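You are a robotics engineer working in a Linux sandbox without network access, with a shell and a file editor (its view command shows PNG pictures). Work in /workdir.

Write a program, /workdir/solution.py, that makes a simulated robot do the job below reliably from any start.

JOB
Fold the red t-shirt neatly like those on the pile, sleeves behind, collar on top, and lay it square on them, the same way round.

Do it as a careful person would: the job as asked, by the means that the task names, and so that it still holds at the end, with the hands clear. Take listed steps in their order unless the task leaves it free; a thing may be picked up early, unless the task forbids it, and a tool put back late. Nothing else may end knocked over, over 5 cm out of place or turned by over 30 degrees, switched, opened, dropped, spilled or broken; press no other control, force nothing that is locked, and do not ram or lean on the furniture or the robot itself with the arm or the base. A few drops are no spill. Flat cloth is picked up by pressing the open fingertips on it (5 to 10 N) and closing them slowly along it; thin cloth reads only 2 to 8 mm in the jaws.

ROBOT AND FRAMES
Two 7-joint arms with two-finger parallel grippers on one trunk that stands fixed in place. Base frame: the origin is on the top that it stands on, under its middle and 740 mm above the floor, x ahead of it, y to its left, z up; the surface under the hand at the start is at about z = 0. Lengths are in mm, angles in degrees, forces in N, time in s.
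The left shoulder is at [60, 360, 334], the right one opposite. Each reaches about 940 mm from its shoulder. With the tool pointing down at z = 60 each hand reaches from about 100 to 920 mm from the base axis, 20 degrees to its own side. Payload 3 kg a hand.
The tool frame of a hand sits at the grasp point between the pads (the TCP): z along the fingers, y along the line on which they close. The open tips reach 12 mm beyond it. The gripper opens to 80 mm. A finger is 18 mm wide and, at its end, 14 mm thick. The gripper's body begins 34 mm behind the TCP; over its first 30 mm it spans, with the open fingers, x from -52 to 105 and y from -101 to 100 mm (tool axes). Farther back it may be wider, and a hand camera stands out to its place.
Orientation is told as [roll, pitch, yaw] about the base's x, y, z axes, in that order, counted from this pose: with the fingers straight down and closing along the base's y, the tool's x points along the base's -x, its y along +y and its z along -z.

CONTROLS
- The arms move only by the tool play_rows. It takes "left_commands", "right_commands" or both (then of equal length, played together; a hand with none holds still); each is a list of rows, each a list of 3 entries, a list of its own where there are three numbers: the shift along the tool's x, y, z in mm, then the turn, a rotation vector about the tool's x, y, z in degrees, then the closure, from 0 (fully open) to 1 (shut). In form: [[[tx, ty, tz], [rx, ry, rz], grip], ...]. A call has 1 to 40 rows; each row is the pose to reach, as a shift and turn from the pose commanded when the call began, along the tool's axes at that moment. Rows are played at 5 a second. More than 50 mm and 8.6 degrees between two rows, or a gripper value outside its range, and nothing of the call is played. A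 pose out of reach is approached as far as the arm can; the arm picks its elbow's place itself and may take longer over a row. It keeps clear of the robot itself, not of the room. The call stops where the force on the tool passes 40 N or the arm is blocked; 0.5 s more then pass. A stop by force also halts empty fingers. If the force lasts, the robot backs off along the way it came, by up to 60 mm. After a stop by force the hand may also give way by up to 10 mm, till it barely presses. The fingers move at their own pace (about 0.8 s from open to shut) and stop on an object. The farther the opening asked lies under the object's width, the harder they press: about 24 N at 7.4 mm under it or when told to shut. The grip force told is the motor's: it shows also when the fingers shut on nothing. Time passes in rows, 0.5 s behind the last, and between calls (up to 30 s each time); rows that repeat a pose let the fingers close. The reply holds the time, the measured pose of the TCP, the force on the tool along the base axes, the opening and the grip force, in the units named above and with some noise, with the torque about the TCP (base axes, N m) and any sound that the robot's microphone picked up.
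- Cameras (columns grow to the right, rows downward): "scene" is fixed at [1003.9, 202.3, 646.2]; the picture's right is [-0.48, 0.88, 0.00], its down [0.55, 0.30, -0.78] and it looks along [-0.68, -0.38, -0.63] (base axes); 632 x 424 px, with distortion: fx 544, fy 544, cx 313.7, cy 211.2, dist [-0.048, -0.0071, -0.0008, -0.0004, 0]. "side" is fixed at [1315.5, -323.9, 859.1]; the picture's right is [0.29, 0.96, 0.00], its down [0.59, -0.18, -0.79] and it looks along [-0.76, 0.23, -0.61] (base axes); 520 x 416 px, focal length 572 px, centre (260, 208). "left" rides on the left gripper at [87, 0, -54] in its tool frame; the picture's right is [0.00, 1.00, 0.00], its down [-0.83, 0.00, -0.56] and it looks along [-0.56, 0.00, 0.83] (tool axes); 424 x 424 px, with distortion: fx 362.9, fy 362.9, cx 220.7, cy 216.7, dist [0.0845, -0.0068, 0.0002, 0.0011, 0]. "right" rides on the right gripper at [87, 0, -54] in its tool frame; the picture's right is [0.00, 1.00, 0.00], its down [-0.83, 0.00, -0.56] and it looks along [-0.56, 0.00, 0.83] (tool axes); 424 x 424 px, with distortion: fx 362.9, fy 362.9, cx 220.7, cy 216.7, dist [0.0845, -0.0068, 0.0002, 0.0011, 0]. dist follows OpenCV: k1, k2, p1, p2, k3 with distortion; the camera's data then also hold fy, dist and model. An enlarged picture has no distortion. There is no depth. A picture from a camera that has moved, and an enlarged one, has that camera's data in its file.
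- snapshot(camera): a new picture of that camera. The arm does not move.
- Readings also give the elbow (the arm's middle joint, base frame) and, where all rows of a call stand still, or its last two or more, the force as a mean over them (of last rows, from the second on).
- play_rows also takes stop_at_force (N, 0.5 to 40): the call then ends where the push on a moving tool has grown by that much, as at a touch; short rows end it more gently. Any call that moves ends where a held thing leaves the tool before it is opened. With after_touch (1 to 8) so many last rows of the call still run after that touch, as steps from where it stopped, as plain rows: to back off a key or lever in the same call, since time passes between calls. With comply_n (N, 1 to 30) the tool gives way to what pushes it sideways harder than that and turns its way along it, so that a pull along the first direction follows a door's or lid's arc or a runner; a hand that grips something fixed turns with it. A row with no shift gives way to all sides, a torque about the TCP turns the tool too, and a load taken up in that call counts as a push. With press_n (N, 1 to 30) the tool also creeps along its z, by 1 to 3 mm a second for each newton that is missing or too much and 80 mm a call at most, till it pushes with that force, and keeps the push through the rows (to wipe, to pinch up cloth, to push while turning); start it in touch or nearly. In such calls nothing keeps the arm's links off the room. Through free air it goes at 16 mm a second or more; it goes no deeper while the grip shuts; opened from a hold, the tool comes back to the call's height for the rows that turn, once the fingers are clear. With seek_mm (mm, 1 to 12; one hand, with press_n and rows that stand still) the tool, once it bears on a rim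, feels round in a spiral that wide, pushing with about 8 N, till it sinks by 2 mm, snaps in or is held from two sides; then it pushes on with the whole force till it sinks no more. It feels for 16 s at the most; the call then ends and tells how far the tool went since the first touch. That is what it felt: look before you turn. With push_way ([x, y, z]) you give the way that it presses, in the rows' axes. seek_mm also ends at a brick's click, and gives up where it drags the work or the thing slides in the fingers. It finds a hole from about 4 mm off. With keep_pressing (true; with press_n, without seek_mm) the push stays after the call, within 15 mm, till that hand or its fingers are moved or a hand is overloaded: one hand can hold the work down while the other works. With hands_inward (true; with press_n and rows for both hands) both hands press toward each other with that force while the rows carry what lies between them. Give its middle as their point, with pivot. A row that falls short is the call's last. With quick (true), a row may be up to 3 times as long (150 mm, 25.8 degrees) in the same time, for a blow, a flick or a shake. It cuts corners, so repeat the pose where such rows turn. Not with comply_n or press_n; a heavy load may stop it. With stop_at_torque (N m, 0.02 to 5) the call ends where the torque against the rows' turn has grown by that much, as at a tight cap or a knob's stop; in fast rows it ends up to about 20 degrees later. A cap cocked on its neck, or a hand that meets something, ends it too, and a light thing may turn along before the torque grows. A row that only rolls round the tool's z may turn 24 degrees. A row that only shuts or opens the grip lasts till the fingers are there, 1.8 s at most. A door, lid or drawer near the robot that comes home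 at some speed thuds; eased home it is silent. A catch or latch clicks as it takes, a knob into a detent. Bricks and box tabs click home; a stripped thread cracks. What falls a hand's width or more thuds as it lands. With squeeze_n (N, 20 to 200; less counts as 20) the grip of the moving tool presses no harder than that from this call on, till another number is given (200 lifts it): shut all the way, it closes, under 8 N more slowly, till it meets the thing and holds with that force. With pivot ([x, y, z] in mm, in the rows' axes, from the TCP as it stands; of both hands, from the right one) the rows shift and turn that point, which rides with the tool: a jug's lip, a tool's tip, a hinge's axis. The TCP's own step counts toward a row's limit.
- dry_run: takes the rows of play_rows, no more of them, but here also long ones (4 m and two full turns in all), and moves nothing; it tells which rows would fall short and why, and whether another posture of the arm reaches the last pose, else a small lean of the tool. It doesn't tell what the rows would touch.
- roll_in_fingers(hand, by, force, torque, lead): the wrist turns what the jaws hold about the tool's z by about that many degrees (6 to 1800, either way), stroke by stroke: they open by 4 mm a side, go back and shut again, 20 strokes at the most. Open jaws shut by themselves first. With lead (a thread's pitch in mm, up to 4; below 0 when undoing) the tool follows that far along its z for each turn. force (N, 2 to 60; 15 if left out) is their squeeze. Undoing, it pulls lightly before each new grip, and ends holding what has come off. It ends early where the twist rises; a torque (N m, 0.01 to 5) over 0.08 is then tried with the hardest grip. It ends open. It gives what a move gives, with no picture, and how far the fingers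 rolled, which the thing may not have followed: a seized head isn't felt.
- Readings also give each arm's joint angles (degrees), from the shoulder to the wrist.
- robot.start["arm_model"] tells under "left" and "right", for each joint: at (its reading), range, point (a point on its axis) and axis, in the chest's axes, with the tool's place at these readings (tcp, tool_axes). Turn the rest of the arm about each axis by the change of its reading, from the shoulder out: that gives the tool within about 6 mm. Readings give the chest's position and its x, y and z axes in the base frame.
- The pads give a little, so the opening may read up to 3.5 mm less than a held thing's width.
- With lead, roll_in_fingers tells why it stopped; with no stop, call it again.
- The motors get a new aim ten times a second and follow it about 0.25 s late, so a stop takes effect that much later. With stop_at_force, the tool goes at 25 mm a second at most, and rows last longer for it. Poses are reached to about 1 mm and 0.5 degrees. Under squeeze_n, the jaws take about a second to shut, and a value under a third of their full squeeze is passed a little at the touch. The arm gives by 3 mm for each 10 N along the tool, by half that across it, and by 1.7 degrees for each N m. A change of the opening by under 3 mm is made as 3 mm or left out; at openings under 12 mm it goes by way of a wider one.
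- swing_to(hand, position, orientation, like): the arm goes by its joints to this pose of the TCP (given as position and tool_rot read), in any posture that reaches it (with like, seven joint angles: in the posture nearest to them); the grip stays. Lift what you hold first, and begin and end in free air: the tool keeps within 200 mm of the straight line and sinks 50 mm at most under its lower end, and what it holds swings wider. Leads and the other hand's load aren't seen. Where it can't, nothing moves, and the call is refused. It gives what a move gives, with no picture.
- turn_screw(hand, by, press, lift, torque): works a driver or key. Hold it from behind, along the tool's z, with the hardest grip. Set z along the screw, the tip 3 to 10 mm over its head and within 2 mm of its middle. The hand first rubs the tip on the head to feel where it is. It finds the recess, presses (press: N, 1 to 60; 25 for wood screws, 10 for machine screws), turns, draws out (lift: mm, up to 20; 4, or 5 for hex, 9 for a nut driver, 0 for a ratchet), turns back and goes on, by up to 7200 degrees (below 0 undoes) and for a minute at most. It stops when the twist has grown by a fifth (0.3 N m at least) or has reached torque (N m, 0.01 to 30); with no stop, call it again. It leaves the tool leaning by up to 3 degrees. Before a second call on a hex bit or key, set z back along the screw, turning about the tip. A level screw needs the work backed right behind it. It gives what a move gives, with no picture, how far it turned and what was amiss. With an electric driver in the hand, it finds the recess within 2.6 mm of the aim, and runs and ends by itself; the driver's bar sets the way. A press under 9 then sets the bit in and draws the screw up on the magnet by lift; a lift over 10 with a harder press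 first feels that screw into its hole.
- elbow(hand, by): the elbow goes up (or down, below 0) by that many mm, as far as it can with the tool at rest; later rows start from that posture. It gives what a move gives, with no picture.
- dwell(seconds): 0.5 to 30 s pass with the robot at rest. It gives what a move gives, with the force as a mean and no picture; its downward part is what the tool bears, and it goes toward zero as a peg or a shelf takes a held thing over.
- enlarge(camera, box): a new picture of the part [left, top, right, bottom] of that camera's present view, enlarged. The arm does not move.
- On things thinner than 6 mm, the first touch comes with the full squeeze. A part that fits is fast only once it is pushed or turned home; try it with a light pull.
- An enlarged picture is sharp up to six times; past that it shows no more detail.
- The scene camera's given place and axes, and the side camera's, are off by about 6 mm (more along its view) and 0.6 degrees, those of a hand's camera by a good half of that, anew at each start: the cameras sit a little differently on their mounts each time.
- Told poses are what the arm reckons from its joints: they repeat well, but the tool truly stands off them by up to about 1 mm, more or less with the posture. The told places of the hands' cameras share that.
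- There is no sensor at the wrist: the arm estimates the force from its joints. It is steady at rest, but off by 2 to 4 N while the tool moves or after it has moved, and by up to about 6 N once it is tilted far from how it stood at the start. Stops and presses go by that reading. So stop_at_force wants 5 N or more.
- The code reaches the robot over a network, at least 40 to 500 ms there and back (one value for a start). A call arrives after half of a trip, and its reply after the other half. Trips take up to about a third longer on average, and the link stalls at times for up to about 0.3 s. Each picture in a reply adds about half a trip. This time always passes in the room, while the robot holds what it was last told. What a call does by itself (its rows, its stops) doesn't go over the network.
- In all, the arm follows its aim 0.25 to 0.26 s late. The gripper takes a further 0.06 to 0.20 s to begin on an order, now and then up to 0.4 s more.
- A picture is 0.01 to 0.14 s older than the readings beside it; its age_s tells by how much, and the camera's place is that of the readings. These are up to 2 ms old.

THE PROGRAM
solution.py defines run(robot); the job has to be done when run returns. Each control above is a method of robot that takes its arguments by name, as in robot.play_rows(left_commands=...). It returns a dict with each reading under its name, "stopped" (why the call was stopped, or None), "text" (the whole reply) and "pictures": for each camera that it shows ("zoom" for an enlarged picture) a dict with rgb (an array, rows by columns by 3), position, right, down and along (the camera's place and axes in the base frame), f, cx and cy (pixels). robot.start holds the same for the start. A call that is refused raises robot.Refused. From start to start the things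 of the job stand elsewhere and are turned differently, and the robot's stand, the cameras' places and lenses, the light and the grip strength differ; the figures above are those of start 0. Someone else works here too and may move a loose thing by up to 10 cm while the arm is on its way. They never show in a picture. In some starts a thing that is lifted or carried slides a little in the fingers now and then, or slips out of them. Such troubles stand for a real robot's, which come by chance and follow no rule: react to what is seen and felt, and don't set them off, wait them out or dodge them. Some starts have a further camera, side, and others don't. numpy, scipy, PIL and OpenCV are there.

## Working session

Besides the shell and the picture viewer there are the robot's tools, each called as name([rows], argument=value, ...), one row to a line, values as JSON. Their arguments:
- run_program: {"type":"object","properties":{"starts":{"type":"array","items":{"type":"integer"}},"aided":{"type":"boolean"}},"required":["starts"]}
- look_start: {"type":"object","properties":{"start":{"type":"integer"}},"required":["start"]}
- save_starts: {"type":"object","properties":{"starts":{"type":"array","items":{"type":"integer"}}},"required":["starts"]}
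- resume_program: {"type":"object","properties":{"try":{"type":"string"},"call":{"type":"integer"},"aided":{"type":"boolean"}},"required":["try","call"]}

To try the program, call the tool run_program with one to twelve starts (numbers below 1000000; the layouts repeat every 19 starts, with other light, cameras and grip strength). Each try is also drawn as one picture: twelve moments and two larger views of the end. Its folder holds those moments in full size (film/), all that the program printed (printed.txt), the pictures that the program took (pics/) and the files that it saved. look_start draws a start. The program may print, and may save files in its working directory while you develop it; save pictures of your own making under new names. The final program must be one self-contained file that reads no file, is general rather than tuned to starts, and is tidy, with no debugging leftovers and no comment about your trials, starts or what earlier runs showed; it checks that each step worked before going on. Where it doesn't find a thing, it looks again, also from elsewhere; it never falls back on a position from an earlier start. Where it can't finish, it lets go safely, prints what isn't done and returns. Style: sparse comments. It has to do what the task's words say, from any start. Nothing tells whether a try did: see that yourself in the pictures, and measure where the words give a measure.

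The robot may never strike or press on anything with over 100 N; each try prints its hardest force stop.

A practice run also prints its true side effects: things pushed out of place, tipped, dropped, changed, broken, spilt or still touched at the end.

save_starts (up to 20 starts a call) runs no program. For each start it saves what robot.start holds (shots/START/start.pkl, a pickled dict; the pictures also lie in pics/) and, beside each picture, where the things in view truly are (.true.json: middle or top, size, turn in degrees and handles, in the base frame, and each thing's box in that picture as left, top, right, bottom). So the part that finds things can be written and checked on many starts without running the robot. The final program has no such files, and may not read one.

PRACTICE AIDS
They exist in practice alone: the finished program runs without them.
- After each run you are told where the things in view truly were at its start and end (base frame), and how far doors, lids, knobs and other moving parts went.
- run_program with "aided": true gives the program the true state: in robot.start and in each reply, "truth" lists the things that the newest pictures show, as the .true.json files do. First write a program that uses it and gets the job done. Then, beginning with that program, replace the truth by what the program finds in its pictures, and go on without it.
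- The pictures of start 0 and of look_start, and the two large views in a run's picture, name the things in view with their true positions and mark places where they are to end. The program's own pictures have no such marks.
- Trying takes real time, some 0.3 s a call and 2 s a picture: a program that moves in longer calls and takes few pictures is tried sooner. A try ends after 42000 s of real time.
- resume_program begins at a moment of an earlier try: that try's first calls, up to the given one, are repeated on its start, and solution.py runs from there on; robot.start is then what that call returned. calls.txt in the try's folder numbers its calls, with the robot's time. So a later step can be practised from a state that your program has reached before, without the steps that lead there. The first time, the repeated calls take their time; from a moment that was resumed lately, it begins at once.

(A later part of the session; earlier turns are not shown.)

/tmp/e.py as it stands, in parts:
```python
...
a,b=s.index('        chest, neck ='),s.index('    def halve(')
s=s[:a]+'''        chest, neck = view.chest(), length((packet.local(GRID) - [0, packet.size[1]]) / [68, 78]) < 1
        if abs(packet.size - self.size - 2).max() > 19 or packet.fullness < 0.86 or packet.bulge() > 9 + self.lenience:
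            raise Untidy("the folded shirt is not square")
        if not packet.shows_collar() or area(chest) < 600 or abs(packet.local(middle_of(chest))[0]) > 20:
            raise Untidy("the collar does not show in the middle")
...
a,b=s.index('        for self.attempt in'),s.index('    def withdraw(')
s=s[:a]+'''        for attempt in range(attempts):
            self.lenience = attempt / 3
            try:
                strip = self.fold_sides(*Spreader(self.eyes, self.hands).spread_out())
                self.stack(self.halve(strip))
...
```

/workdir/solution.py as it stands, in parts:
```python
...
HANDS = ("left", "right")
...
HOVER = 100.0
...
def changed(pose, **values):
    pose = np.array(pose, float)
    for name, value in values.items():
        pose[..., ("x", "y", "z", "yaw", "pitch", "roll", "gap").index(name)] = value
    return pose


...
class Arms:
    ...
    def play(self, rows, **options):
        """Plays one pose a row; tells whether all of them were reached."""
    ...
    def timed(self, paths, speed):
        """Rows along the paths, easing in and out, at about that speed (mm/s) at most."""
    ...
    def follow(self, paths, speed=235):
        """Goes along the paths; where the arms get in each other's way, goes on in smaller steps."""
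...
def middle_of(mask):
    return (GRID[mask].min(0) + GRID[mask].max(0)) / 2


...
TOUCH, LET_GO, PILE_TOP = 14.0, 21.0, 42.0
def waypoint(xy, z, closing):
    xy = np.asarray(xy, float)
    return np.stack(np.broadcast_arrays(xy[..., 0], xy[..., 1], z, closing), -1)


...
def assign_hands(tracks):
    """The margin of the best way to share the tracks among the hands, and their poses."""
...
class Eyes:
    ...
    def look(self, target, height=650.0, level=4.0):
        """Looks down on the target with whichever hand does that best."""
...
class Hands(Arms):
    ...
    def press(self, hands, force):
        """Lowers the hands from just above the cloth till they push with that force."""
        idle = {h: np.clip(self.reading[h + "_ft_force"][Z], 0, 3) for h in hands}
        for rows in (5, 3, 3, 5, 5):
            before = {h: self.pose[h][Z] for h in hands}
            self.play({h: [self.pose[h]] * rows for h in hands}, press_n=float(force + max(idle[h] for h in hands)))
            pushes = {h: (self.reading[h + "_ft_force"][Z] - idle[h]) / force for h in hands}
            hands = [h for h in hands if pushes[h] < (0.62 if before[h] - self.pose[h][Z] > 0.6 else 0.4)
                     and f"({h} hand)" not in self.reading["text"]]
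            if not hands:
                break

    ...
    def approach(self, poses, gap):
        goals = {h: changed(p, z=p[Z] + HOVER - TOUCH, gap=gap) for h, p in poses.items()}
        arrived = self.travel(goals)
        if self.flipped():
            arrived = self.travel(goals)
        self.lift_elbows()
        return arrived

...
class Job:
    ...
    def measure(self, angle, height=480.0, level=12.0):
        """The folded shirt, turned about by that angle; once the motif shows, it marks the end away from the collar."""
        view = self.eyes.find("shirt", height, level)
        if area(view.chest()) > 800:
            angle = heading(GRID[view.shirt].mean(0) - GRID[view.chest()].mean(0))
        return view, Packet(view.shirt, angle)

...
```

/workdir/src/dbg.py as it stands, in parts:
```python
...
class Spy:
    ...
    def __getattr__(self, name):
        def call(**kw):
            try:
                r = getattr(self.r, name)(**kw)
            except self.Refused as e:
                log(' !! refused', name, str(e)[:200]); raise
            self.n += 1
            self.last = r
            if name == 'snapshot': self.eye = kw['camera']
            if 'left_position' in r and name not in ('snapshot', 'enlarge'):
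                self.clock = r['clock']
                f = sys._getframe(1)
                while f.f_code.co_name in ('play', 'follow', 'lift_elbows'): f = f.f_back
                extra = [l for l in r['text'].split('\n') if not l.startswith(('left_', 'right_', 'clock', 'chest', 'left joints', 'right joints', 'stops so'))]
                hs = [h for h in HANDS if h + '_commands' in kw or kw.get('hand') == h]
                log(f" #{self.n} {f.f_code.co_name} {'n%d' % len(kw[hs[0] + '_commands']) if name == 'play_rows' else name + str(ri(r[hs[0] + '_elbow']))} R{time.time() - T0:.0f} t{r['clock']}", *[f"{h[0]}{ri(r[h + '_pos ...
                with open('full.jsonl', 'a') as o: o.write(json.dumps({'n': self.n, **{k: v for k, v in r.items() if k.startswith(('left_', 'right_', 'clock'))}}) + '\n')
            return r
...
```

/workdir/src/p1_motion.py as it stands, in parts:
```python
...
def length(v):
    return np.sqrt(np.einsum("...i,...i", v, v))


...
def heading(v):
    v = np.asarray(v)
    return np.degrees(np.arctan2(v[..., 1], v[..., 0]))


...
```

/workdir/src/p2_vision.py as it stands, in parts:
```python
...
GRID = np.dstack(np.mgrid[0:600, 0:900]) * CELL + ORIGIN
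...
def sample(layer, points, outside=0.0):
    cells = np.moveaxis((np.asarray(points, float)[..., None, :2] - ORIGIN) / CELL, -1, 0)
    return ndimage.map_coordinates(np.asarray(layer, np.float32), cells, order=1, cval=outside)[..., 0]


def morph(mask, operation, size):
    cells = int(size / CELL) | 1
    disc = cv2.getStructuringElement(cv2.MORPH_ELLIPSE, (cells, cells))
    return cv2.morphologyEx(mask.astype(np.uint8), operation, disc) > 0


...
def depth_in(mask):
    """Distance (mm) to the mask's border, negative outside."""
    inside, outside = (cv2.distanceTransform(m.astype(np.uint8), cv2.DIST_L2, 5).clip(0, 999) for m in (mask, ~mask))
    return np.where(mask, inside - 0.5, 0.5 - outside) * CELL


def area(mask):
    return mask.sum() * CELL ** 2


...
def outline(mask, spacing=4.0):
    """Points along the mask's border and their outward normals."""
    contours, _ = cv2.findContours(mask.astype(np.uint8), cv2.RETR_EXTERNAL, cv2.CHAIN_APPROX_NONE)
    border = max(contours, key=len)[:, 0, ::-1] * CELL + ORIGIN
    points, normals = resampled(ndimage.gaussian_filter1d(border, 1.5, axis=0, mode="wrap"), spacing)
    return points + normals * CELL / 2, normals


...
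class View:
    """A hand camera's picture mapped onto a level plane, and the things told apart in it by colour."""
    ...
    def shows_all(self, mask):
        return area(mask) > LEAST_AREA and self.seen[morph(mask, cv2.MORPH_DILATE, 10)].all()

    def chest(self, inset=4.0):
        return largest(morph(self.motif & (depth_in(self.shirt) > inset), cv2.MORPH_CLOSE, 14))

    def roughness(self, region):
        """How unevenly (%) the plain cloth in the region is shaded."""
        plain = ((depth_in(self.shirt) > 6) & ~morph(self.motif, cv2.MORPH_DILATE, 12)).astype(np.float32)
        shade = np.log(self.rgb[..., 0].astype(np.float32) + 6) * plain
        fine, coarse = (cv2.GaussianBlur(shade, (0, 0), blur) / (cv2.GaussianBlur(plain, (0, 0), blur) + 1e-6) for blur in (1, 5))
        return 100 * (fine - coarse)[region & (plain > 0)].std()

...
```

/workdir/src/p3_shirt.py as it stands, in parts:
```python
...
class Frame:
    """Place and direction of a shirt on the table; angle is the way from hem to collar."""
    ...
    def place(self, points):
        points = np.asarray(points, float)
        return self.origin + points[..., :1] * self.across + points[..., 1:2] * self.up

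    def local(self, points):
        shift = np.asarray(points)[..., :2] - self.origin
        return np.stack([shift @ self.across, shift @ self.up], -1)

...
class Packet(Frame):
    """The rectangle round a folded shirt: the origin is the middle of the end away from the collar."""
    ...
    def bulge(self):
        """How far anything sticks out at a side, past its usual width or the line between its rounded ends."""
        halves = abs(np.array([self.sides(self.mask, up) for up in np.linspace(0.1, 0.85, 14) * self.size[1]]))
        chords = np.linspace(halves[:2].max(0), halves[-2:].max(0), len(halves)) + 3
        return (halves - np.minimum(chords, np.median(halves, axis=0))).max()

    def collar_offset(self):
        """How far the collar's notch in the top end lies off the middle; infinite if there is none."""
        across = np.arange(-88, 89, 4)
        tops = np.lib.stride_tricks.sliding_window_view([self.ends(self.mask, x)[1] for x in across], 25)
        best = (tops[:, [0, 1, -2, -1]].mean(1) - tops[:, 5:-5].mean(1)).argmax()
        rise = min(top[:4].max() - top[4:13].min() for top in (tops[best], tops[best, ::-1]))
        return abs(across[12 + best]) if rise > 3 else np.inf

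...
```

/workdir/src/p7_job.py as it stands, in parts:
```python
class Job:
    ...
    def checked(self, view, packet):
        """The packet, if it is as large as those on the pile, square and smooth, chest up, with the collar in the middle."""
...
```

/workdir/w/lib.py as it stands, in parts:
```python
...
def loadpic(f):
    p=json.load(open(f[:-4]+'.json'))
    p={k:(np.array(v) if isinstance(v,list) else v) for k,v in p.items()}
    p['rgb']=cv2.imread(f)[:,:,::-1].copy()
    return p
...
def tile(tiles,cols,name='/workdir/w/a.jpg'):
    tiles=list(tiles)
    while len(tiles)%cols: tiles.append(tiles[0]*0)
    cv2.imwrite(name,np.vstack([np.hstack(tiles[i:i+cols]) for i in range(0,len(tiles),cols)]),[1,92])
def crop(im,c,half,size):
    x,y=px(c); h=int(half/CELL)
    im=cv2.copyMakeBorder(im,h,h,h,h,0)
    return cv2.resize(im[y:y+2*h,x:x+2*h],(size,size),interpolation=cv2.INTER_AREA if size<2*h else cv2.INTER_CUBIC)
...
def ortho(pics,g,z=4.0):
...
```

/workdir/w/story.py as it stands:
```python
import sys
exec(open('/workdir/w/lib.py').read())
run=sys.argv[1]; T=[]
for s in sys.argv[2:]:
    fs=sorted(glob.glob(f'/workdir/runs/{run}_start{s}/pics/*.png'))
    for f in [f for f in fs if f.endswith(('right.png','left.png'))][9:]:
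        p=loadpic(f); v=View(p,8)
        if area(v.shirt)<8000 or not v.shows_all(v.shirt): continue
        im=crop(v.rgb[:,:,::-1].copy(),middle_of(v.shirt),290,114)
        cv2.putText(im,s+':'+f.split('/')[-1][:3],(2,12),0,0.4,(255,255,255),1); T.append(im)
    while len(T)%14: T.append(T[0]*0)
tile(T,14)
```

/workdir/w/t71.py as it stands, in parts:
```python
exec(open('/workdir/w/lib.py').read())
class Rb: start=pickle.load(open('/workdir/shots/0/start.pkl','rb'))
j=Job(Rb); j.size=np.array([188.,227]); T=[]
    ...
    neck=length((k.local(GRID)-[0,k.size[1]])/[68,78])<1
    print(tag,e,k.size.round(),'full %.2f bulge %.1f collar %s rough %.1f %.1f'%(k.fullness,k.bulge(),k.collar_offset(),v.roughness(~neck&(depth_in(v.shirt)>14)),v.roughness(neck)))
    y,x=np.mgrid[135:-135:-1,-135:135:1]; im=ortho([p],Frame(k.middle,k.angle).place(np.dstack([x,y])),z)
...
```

```bash
cd /workdir; python3 w/fin.py 032 157 158 159 160 161 162 163 170 181 189 192
```

```text
157 size [203. 227.] full 0.90 bulge 6.4 turn -4.4 edges L,foot,R,top [ 0. -2. 19.  4.] chest x -6 rough 1.8 4.0
158 size [211. 225.] full 0.87 bulge 6.9 turn 2.0 edges L,foot,R,top [15. -1.  7.  0.] chest x 9 rough 2.4 5.1
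159 size [202. 231.] full 0.92 bulge 4.2 turn -2.4 edges L,foot,R,top [ 8. -5.  8.  8.] chest x 3 rough 2.8 5.6
160 size [194. 232.] full 0.93 bulge 2.3 turn 2.0 edges L,foot,R,top [ 7. -7. -0. 12.] chest x -1 rough 2.8 5.2
161 size [194. 225.] full 0.88 bulge 6.4 turn 2.1 edges L,foot,R,top [ 10. -10.  -4.   8.] chest x 7 rough 1.9 4.8
162 size [203. 219.] full 0.89 bulge 8.6 turn -2.7 edges L,foot,R,top [ 2. -9. 16.  2.] chest x -5 rough 2.1 4.3
163 size [192. 230.] full 0.90 bulge 6.7 turn -5.8 edges L,foot,R,top [-1. -1. 11.  8.] chest x 2 rough 1.9 5.0
170 size [194. 222.] full 0.91 bulge 3.7 turn 2.7 edges L,foot,R,top [ 6. -8. -0.  6.] chest x 9 rough 1.8 5.0
181 size [189. 226.] full 0.93 bulge 2.4 turn -3.7 edges L,foot,R,top [-4. -7. 11.  6.] chest x 11 rough 2.5 5.8
189 size [185. 229.] full 0.93 bulge 2.3 turn -4.3 edges L,foot,R,top [-4. -6.  9.  9.] chest x 0 rough 1.8 4.0
192 size [199. 225.] full 0.90 bulge 6.4 turn 0.6 edges L,foot,R,top [ 11. -15.  -1.  12.] chest x 11 rough 2.3 4.6
```

View /workdir/w/a.jpg

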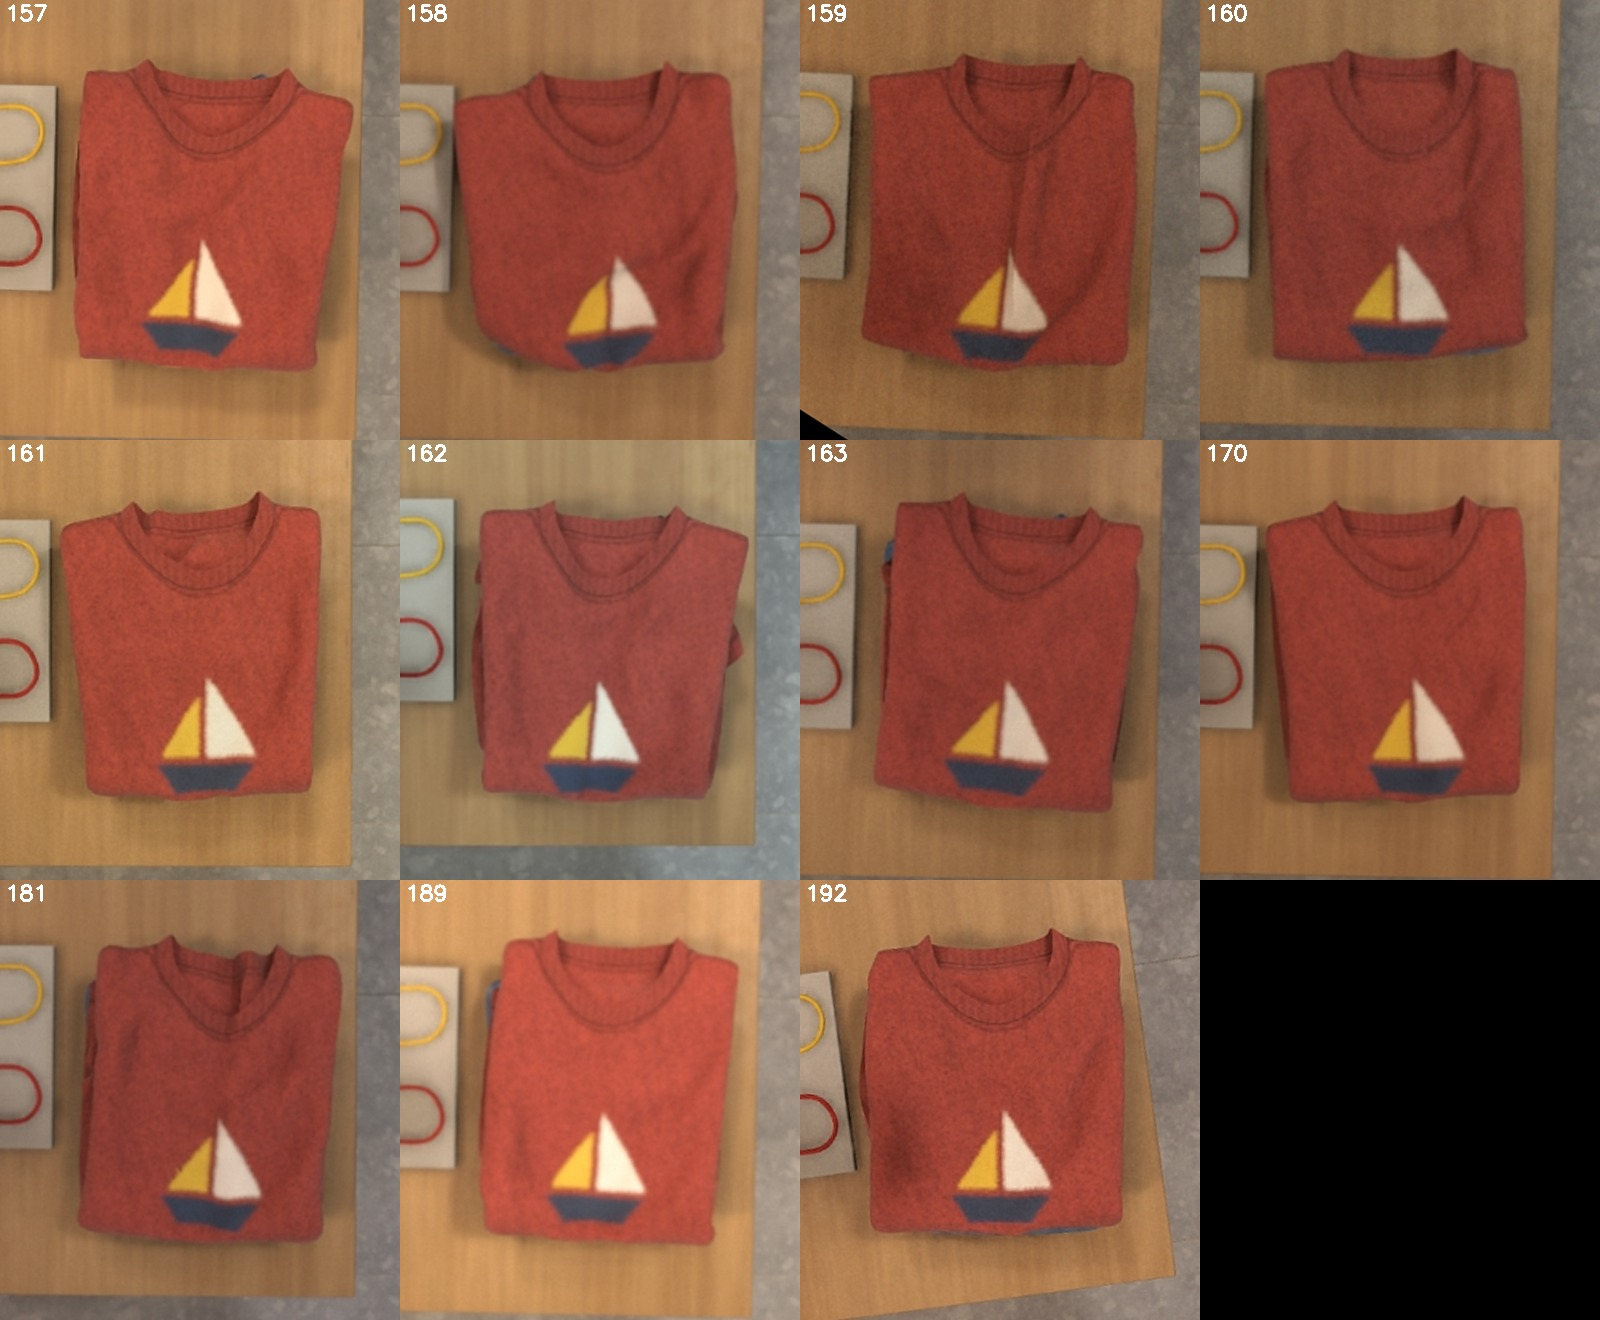

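```bash
cd /workdir; python3 w/story.py 032 173 192
```

```text
(no output)
```

View /workdir/w/a.jpg

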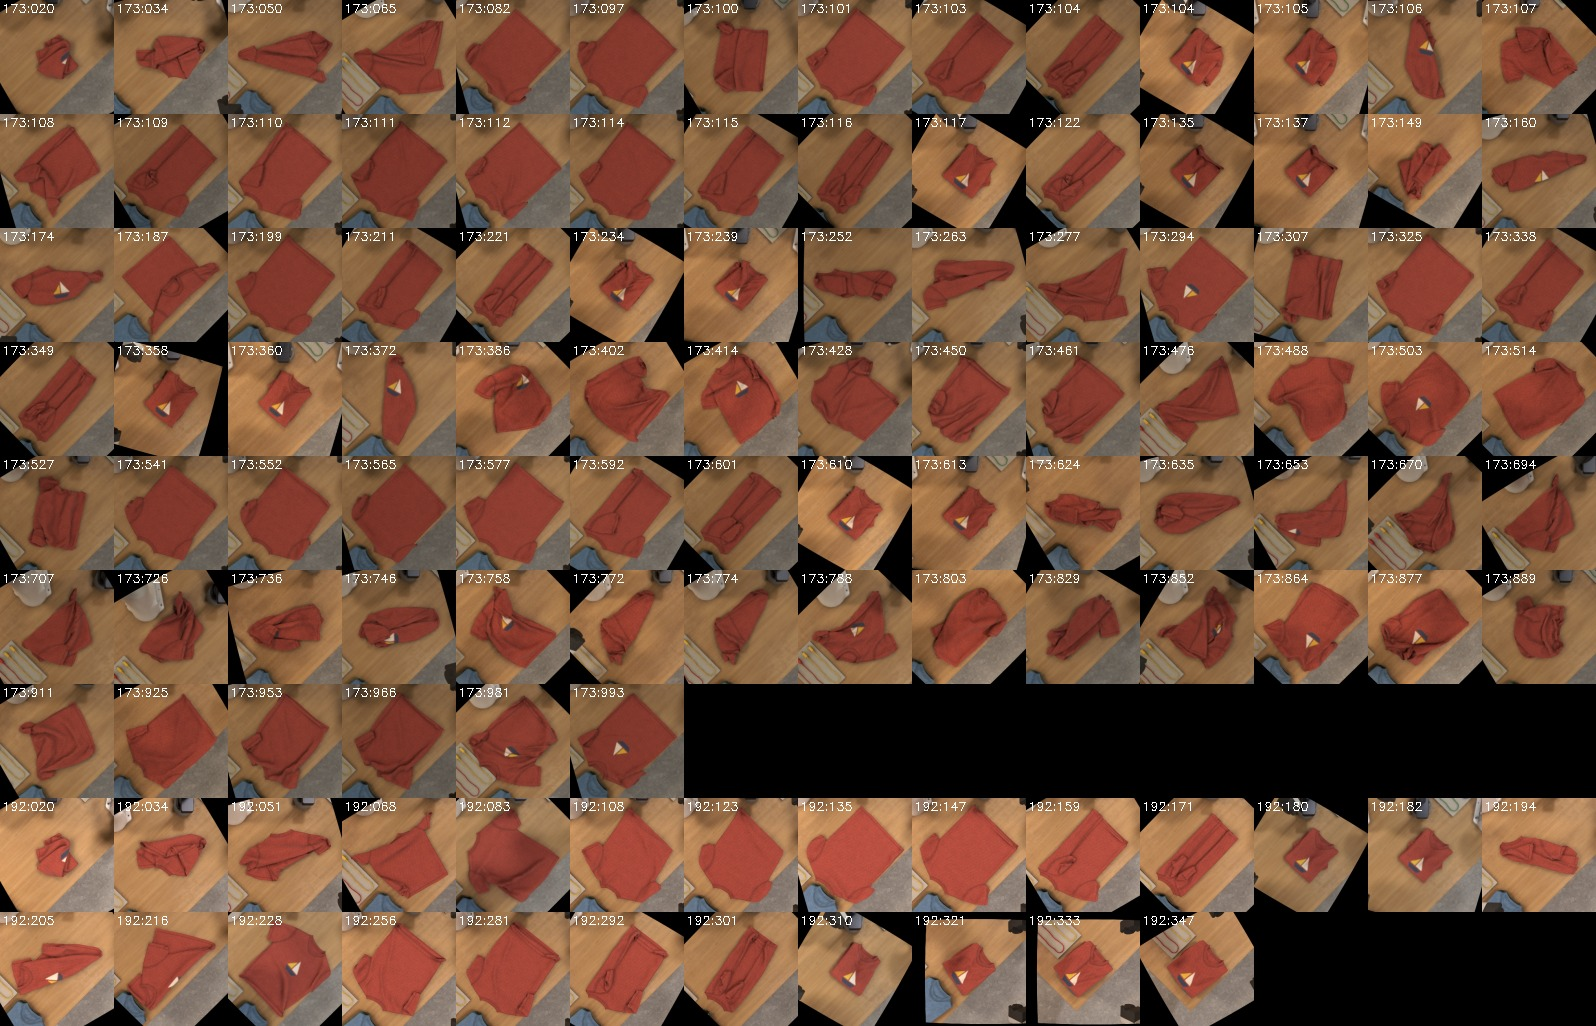

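```bash
cd /workdir; cat > w/t72.py <<'E'
# all packets just after the half fold: why rejected.  usage RUN starts
exec(open('/workdir/w/lib.py').read())
class Rb: start=pickle.load(open('/workdir/shots/0/start.pkl','rb'))
j=Job(Rb); j.size=np.array([188.,227]); T=[]
num=lambda f:int(f.split('/')[-1].split('_')[0])
for s in sys.argv[2:]:
    fs=sorted([f for f in glob.glob(f'/workdir/runs/{sys.argv[1]}_start{s}/pics/*.png') if f.endswith(('right.png','left.png'))],key=num)[9:]
    for i,f in enumerate(fs):
        p=loadpic(f)
        if p['position'][2]>540: continue
        v=View(p,12)
        if not v.shows_all(v.shirt) or area(v.chest())<300 or area(v.shirt)>60000: continue
        pv=View(loadpic(fs[i-1]),8)
        if area(pv.shirt)<60000: continue
        k=Packet(v.shirt,heading(GRID[v.shirt].mean(0)-GRID[v.chest()].mean(0)))
        try: j.checked(v,k); e='ok'
        except Untidy as x: e=str(x).split()[-1]
        st=Packet(pv.shirt,k.angle+180)
        neck=length((k.local(GRID)-[0,k.size[1]])/[68,78])<1
        tag=f'{s}:{num(f)}'
        print(tag,e,k.size.round(),'full %.2f bulge %.1f collar %s rough %.1f %.1f'%(k.fullness,k.bulge(),k.collar_offset(),v.roughness(~neck&(depth_in(v.shirt)>14)),v.roughness(neck)),'strip',st.size.round(),st.middle.round(),round(st.angle))
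        if e=='ok': continue
        y,x=np.mgrid[135:-135:-1.35,-135:135:1.35]; im=ortho([p],Frame(k.middle,k.angle).place(np.dstack([x,y])),12)
        im2=ortho([loadpic(fs[i-1])],Frame(st.place([0,st.size[1]-115]),st.angle).place(np.dstack([x,y])),8)
        im=np.hstack([np.clip(a*(190/np.median(a[80:130,60:140,2])),0,255).astype(np.uint8) for a in (im2,im)])
        cv2.putText(im,tag+' '+e,(2,12),0,.5,(255,255,255),1); T.append(im)
tile(T,4)
E
python3 w/t72.py 032 173 192 162 181 157 159 160 170 189
```

```text
173:135 square [184. 209.] full 0.92 bulge 3.2 collar inf rough 6.4 11.9 strip [186. 449.] [338. -76.] -45
173:234 creased [189. 224.] full 0.90 bulge 2.4 collar 12 rough 7.3 7.1 strip [190. 440.] [351. -76.] -39
173:358 square [207. 235.] full 0.86 bulge 11.9 collar 8 rough 2.6 4.2 strip [192. 436.] [344. -86.] -41
173:610 square [207. 227.] full 0.86 bulge 14.8 collar 0 rough 2.8 4.1 strip [195. 441.] [350. -79.] -41
173:1049 square [237. 233.] full 0.86 bulge 10.2 collar inf rough 4.2 6.0 strip [194. 441.] [344. -79.] -42
173:1178 square [217. 229.] full 0.84 bulge 26.5 collar 12 rough 2.5 4.6 strip [204. 435.] [357. -62.] -37
192:180 square [208. 228.] full 0.86 bulge 13.0 collar 8 rough 2.3 3.8 strip [188. 436.] [340. -75.] -44
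192:310 ok [196. 220.] full 0.88 bulge 7.7 collar 0 rough 2.0 4.3 strip [195. 430.] [348. -58.] -35
162:306 square [216. 227.] full 0.83 bulge 24.5 collar 16 rough 2.3 3.9 strip [188. 435.] [356. -74.] -37
162:410 square [218. 238.] full 0.81 bulge 23.3 collar 8 rough 2.3 3.5 strip [185. 432.] [348. -80.] -41
162:566 ok [189. 227.] full 0.92 bulge 3.9 collar 0 rough 1.6 3.6 strip [185. 436.] [356. -71.] -42
181:163 square [200. 230.] full 0.88 bulge 11.5 collar 4 rough 2.2 5.4 strip [196. 437.] [392. -68.] -46
181:284 ok [189. 231.] full 0.93 bulge 1.9 collar 4 rough 2.4 4.1 strip [188. 433.] [345. -77.] -40
157:134 ok [190. 225.] full 0.91 bulge 4.0 collar 16 rough 1.7 4.9 strip [187. 441.] [397. -47.] -19
157:373 ok [208. 233.] full 0.89 bulge 8.1 collar 12 rough 3.3 5.5 strip [200. 421.] [416.  45.] -42
157:515 square [213. 224.] full 0.85 bulge 8.4 collar 4 rough 1.9 5.2 strip [198. 437.] [413.  47.] -49
157:646 ok [187. 224.] full 0.92 bulge 2.0 collar 4 rough 1.9 4.0 strip [190. 440.] [393.  12.] -49
159:270 ok [206. 227.] full 0.89 bulge 6.4 collar 12 rough 2.2 6.3 strip [198. 443.] [441. -50.] -11
160:141 square [197. 235.] full 0.88 bulge 13.0 collar 4 rough 1.8 4.9 strip [182. 437.] [485. -47.] 16
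160:242 ok [198. 235.] full 0.92 bulge 2.0 collar 8 rough 2.4 7.0 strip [190. 447.] [455. -45.] -7
170:164 ok [190. 231.] full 0.93 bulge 1.6 collar 4 rough 2.4 5.4 strip [189. 436.] [342. -78.] -41
189:168 ok [182. 229.] full 0.92 bulge 2.3 collar 0 rough 1.6 4.2 strip [182. 435.] [326. -71.] -45
```

View /workdir/w/a.jpg

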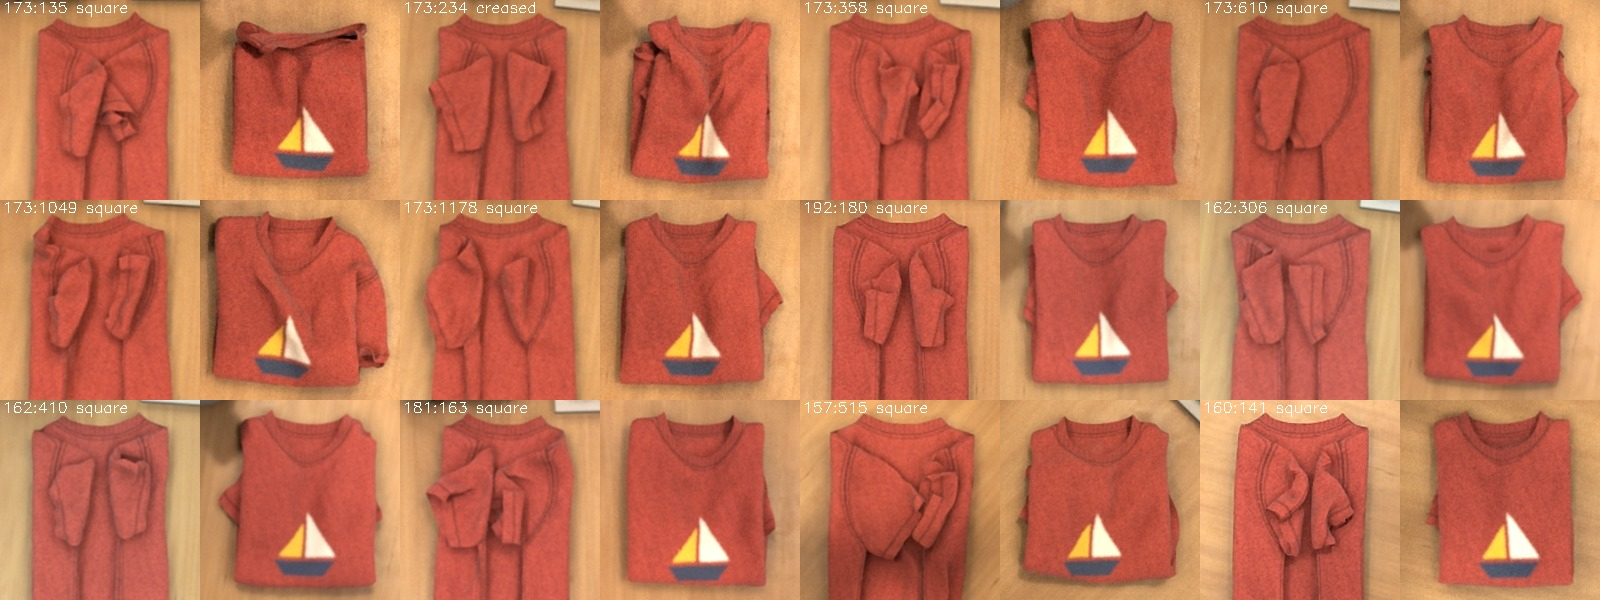

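```bash
cd /workdir
cat > w/t73.py <<'E'
exec(open('/workdir/w/lib.py').read())
num=lambda f:int(f.split('/')[-1].split('_')[0])
for s in sys.argv[2:]:
    fs=sorted([f for f in glob.glob(f'/workdir/runs/{sys.argv[1]}_start{s}/pics/*.png') if f.endswith(('right.png','left.png'))],key=num)[6:]
    ref=None; out=[]
    for f in fs:
        v=View(loadpic(f),34)
        if area(v.pile)<2500: continue
        b,n=outline(v.pile); ok=sample(depth_in(v.seen&~morph(v.shirt,cv2.MORPH_DILATE,10)),b)>8
        if ref is None:
            if v.shows_all(v.pile): ref=depth_in(v.pile)
            continue
        if ok.sum()>15: out.append('%d:%.0f'%(num(f),np.percentile(abs(sample(ref,b[ok])),90)))
    print(s,' '.join(out))
E
python3 w/t73.py 032 192 173 162
```

```text
192 18:6 34:4 51:4 68:7 83:5 106:5 108:7 120:5 123:9 135:8 145:4 147:7 159:10 171:11 194:4 205:8 216:17 228:18 254:17 256:17 279:17 281:18 292:16 313:18 321:16 323:18
173 18:5 34:12 50:5 65:6 82:12 93:6 97:10 109:12 122:15 149:13 160:4 174:5 187:19 197:13 199:13 209:18 211:17 252:13 263:18 277:18 294:12 307:10 322:13 325:13 334:18 338:18 372:13 386:13 402:15 414:14 428:11 448:14 450:13 458:13 461:11 476:17 488:13 503:13 514:13 527:12 538:13 541:13 549:13 552:13 565:12 574:13 577:13 589:18 592:17 601:12 624:12 635:19 653:12 670:16 694:12 707:20 726:20 736:11 746:19 758:13 772:13 788:14 803:13 829:17 852:18 864:13 877:13 889:12 911:15 925:14 951:13 953:12 964:13 966:13 981:16 993:12 1016:14 1018:13 1027:18 1030:17 1065:13 1079:13 1089:12 1100:13 1103:13 1112:13 1114:13 1125:12 1139:13 1145:13 1155:18 1157:17
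162 18:8 34:7 48:6 62:15 79:15 93:7 95:13 111:7 114:13 129:14 146:6 149:13 159:7 163:13 174:15 188:11 190:15 205:8 207:15 218:14 227:7 230:12 242:8 245:12 257:14 266:8 269:12 281:10 284:9 318:7 329:6 341:16 354:15 369:14 377:7 380:11 390:11 401:17 424:8 436:14 447:11 458:7 461:11 474:7 477:11 495:8 508:15 535:7 537:10 546:9 548:8 557:17 568:7 576:13 578:7
```

```bash
cd /workdir; python3 - <<'E'
exec(open('/workdir/w/lib.py').read())
T=[]
for s,ks in ((192,(194,205,216,228)),(173,(160,174,187,199))):
    for k in ks:
        p=loadpic(glob.glob(f'runs/032_start{s}/pics/{k:03d}_*.png')[0]); v=View(p,15)
        im=crop(v.rgb[:,:,::-1].copy(),[450,-130],400,400)
        cv2.putText(im,f'{s}:{k}',(2,14),0,.5,(255,255,255),1); T.append(im)
tile(T,4)
E
sed -n 168,192p runs/032_start192/calls.txt | tr '\n' ';'; ls runs/032_start192/film runs/032_start173/film | tr '\n' ' '
```

```text
168 439.4 s snapshot;169 450.6 s play_rows;170 452.9 s play_rows;171 454.5 s play_rows;172 456.3 s play_rows;173 459.2 s play_rows;174 460.8 s play_rows;175 464.9 s play_rows;176 467.5 s play_rows;177 473.5 s play_rows;178 473.6 s snapshot;179 480.8 s play_rows;180 482.6 s play_rows;181 485.4 s play_rows;182 486.6 s play_rows;183 488.3 s play_rows;184 492.0 s play_rows;185 493.4 s play_rows;186 498.1 s play_rows;187 500.7 s play_rows;188 504.1 s play_rows;189 504.2 s snapshot;190 514.1 s play_rows;191 516.4 s play_rows;192 518.0 s play_rows;runs/032_start173/film: 00_0s.png 01_83s.png 02_153s.png 03_317s.png 04_496s.png 05_859s.png 06_1058s.png 07_1462s.png 08_1797s.png 09_2453s.png 10_2867s.png 11_3232s.png  runs/032_start192/film: 00_0s.png 01_23s.png 02_58s.png 03_99s.png 04_128s.png 05_167s.png 06_224s.png 07_283s.png 08_356s.png 09_451s.png 10_608s.png 11_753s.png 
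```

View /workdir/w/a.jpg

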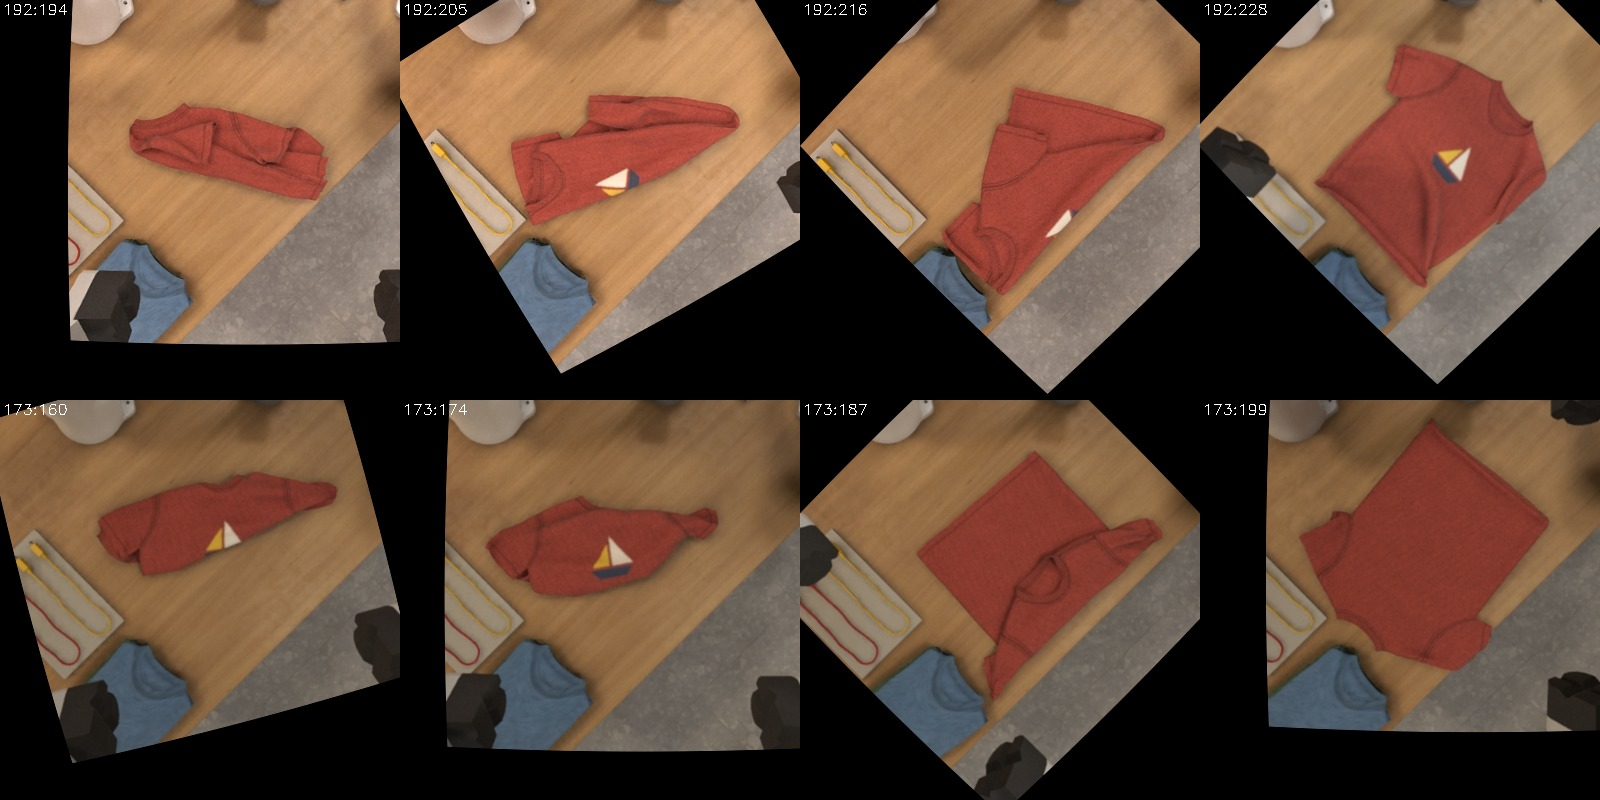

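```bash
cd /workdir
python3 - <<'E'
import glob
num=lambda f:int(f.split('/')[-1].split('_')[0])
for run,s,k in (('032',192,180),('032',160,141),('032',162,306),('031',147,128),('031',151,226),('032',181,163)):
    fs=sorted(glob.glob(f'runs/{run}_start{s}/pics/*.png'),key=num); fs=[num(f) for f in fs if num(f)>0]
    sn=[l for l in open(f'runs/{run}_start{s}/calls.txt') if 'snapshot' in l]
    print(run,s,k,len(fs),len(sn),sn[fs.index(k)].strip())
E
cat > src/exp_tuck.py <<'E'


def bulge_at(self):
    ups = np.linspace(0.1, 0.85, 28) * self.size[1]
    sides = np.array([self.sides(self.mask, up) for up in ups])
    halves = abs(sides)
    chords = np.linspace(halves[:4].max(0), halves[-4:].max(0), len(halves)) + 3
    out = halves - np.minimum(chords, np.median(halves, axis=0))
    i, j = np.unravel_index(out.argmax(), out.shape)
    return out[i, j], sides[i, j], ups[i]


def push(self, path, force):
    (hand, poses), = assign_hands([path])[1].items()
    poses = changed(poses, gap=0)
    if not (self.approach({hand: poses[0]}, 0) and self.follow({hand: [changed(poses[0], z=poses[0, Z] + 10)]}, 90)):
        return False
    self.press([hand], force)
    print('down', hand, self.pose[hand].round(1), self.reading[hand + '_ft_force'])
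    done = self.play(self.timed({hand: changed(poses[1:-1], z=self.pose[hand][Z])}, 40), press_n=force)
    print('in', self.pose[hand].round(1), self.reading[hand + '_ft_force'], self.reading['stopped'])
    self.follow({hand: [changed(poses[-1], z=self.pose[hand][Z] + up) for up in (8, HOVER - TOUCH)]}, 120)
    return done


def run(robot):
    job = Job(robot)
    hand = next(h for h in HANDS if h in robot.start['pictures'])
    job.eyes.places['shirt'] = middle_of(View(robot.start['pictures'][hand], 12).shirt)
    job.size = np.array([188., 227])
    view, packet = job.measure(None)
    for _ in range(3):
        amount, x, up = bulge_at(packet)
        print('packet', packet.size.round(), round(packet.fullness, 3), 'bulge', round(packet.bulge(), 1), round(amount, 1), round(x), round(up))
        if amount < 6:
            break
        side = np.sign(x)
        push(job.hands, waypoint(packet.place([[x + side * 16, up], [x - side * (amount + 0), up], [x - side * (amount - 12), up]]), TOUCH, packet.angle), 4)
        view, packet = job.measure(packet.angle)
    print('packet', packet.size.round(), round(packet.fullness, 3), 'bulge', round(packet.bulge(), 1))
    job.eyes.look(packet.middle, 330, 12)
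E
cat src/p*.py src/exp_tuck.py > solution.py; python3 -c "import ast;ast.parse(open('solution.py').read())"
```

```text
032 192 180 40 40 145 381.6 s snapshot
032 160 141 34 34 111 292.4 s snapshot
032 162 306 72 72 259 697.1 s snapshot
031 147 128 53 53 98 268.1 s snapshot
031 151 226 43 43 182 582.2 s snapshot
032 181 163 38 38 129 345.9 s snapshot
```

resume_program(try="032_start160", call=111)

```text
start 160: the program ran to its end; ended at 355 s after 31 calls; force stops 0; side effects: none; picture: runs/033_start160/film.png
truly, at the start (base frame, mm): small red t-shirt middle [547.0, -96.0, 22.0], its own corners (two of the hem, then the upper outer ends) [[494.0, -114.0, 3.0], [551.0, -90.0, 2.0], [573.0, -160.0, 1.0], [514.0, 23.0, 2.0]], the middle of its top edge [596.0, -65.0, 2.0], 22% lying open; yellow lead middle [395.0, -488.0, 11.0]; folded blue t-shirt middle [619.0, -557.0, 31.0], turned 1.0 degrees; folded green t-shirt middle [616.0, -558.0, 10.0], turned -1.0 degrees; cable board middle [365.0, -530.0, 4.0], turned -90.0 degrees; red lead middle [395.0, -572.0, 11.0]; yellow plug middle [274.0, -467.0, 15.0], turned -90.0 degrees; green lead middle [395.0, 228.0, 11.0]; yellow plug middle [274.0, -509.0, 15.0], turned -90.0 degrees; blue lead middle [395.0, 312.0, 11.0]; red plug middle [274.0, -551.0, 15.0], turned -90.0 degrees; lead board middle [365.0, 270.0, 4.0], turned -90.0 degrees; red plug middle [274.0, -593.0, 15.0], turned -90.0 degrees
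truly, at the end (base frame, mm): small red t-shirt middle [353.0, -89.0, 14.0], its own corners (two of the hem, then the upper outer ends) [[282.0, -126.0, 11.0], [281.0, -96.0, 6.0], [337.0, -62.0, 16.0], [385.0, -174.0, 17.0]], the middle of its top edge [239.0, -122.0, 2.0], 28% lying open; blue lead middle [395.0, 312.0, 11.0]; blue plug middle [272.0, 333.0, 15.0], turned -90.0 degrees; lead board middle [365.0, 270.0, 4.0], turned -90.0 degrees; blue plug middle [272.0, 291.0, 15.0], turned -90.0 degrees; green lead middle [395.0, 228.0, 11.0]; green plug middle [274.0, 207.0, 15.0], turned -90.0 degrees; green plug middle [274.0, 249.0, 15.0], turned -90.0 degrees
packet [197. 235.] 0.88 bulge 13.4 13.8 -99 89
down left [ 394.4 -204.1   12.6  -75.3    0.     0.     0. ] [-0.2, 0.2, 3.4]
in [ 387.5 -175.8   12.5  -75.3    0.     0.     0. ] [0.1, -2.1, 3.2] None
packet [192. 235.] 0.897 bulge 10.6 10.6 -96 89
down left [ 395.5 -192.4   12.4  -74.7    0.     0.     0. ] [0.2, 0.4, 3.1]
in [ 388.1 -168.2   12.3  -74.7    0.     0.     0. ] [-1.5, -3.7, 4.2] None
packet [192. 235.] 0.898 bulge 10.0 10.0 -96 89
down left [ 394.2 -191.9   12.3  -75.     0.     0.     0. ] [-0.6, 1.2, 4.4]
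in [ 387.8 -168.6   12.6  -75.     0.     0.     0. ] [0.3, -3.5, 4.2] None
packet [192. 235.] 0.894 bulge 11.2
```

```bash
cd /workdir; cat > w/t74.py <<'E'
exec(open('/workdir/w/lib.py').read())
num=lambda f:int(f.split('/')[-1].split('_')[0]); T=[]
for d in sys.argv[1:]:
    fs=sorted([f for f in glob.glob(f'/workdir/runs/{d}/pics/*.png') if f.endswith(('right.png','left.png'))],key=num); F=None
    n=sum('snapshot' in l for l in open(f'/workdir/runs/{d}/calls.txt'))
    for f in fs[-5:]:
        p=loadpic(f); v=View(p,12)
        if area(v.chest())<300 or area(v.shirt)>60000 or p['position'][2]>540: continue
        if F is None: k=Packet(v.shirt,heading(GRID[v.shirt].mean(0)-GRID[v.chest()].mean(0))); F=Frame(k.middle,k.angle)
        y,x=np.mgrid[135:-135:-.85,-135:135:.85]; im=ortho([p],F.place(np.dstack([x,y])),12)
        im=np.clip(im*(190/np.median(im[100:170,90:200,2])),0,255).astype(np.uint8)
        cv2.putText(im,d+':'+str(num(f)),(2,12),0,.5,(0,0,0),1); T.append(im)
    while len(T)%5: T.append(T[0]*0)
tile(T,5)
E
ls runs/033_start160/pics | tr '\n' ' '; python3 w/t74.py 033_start160
```

```text
142_right.json 142_right.png 144_right.json 144_right.png 153_right.json 153_right.png 163_right.json 163_right.png 174_right.json 174_right.png 176_right.json 176_right.png 
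```

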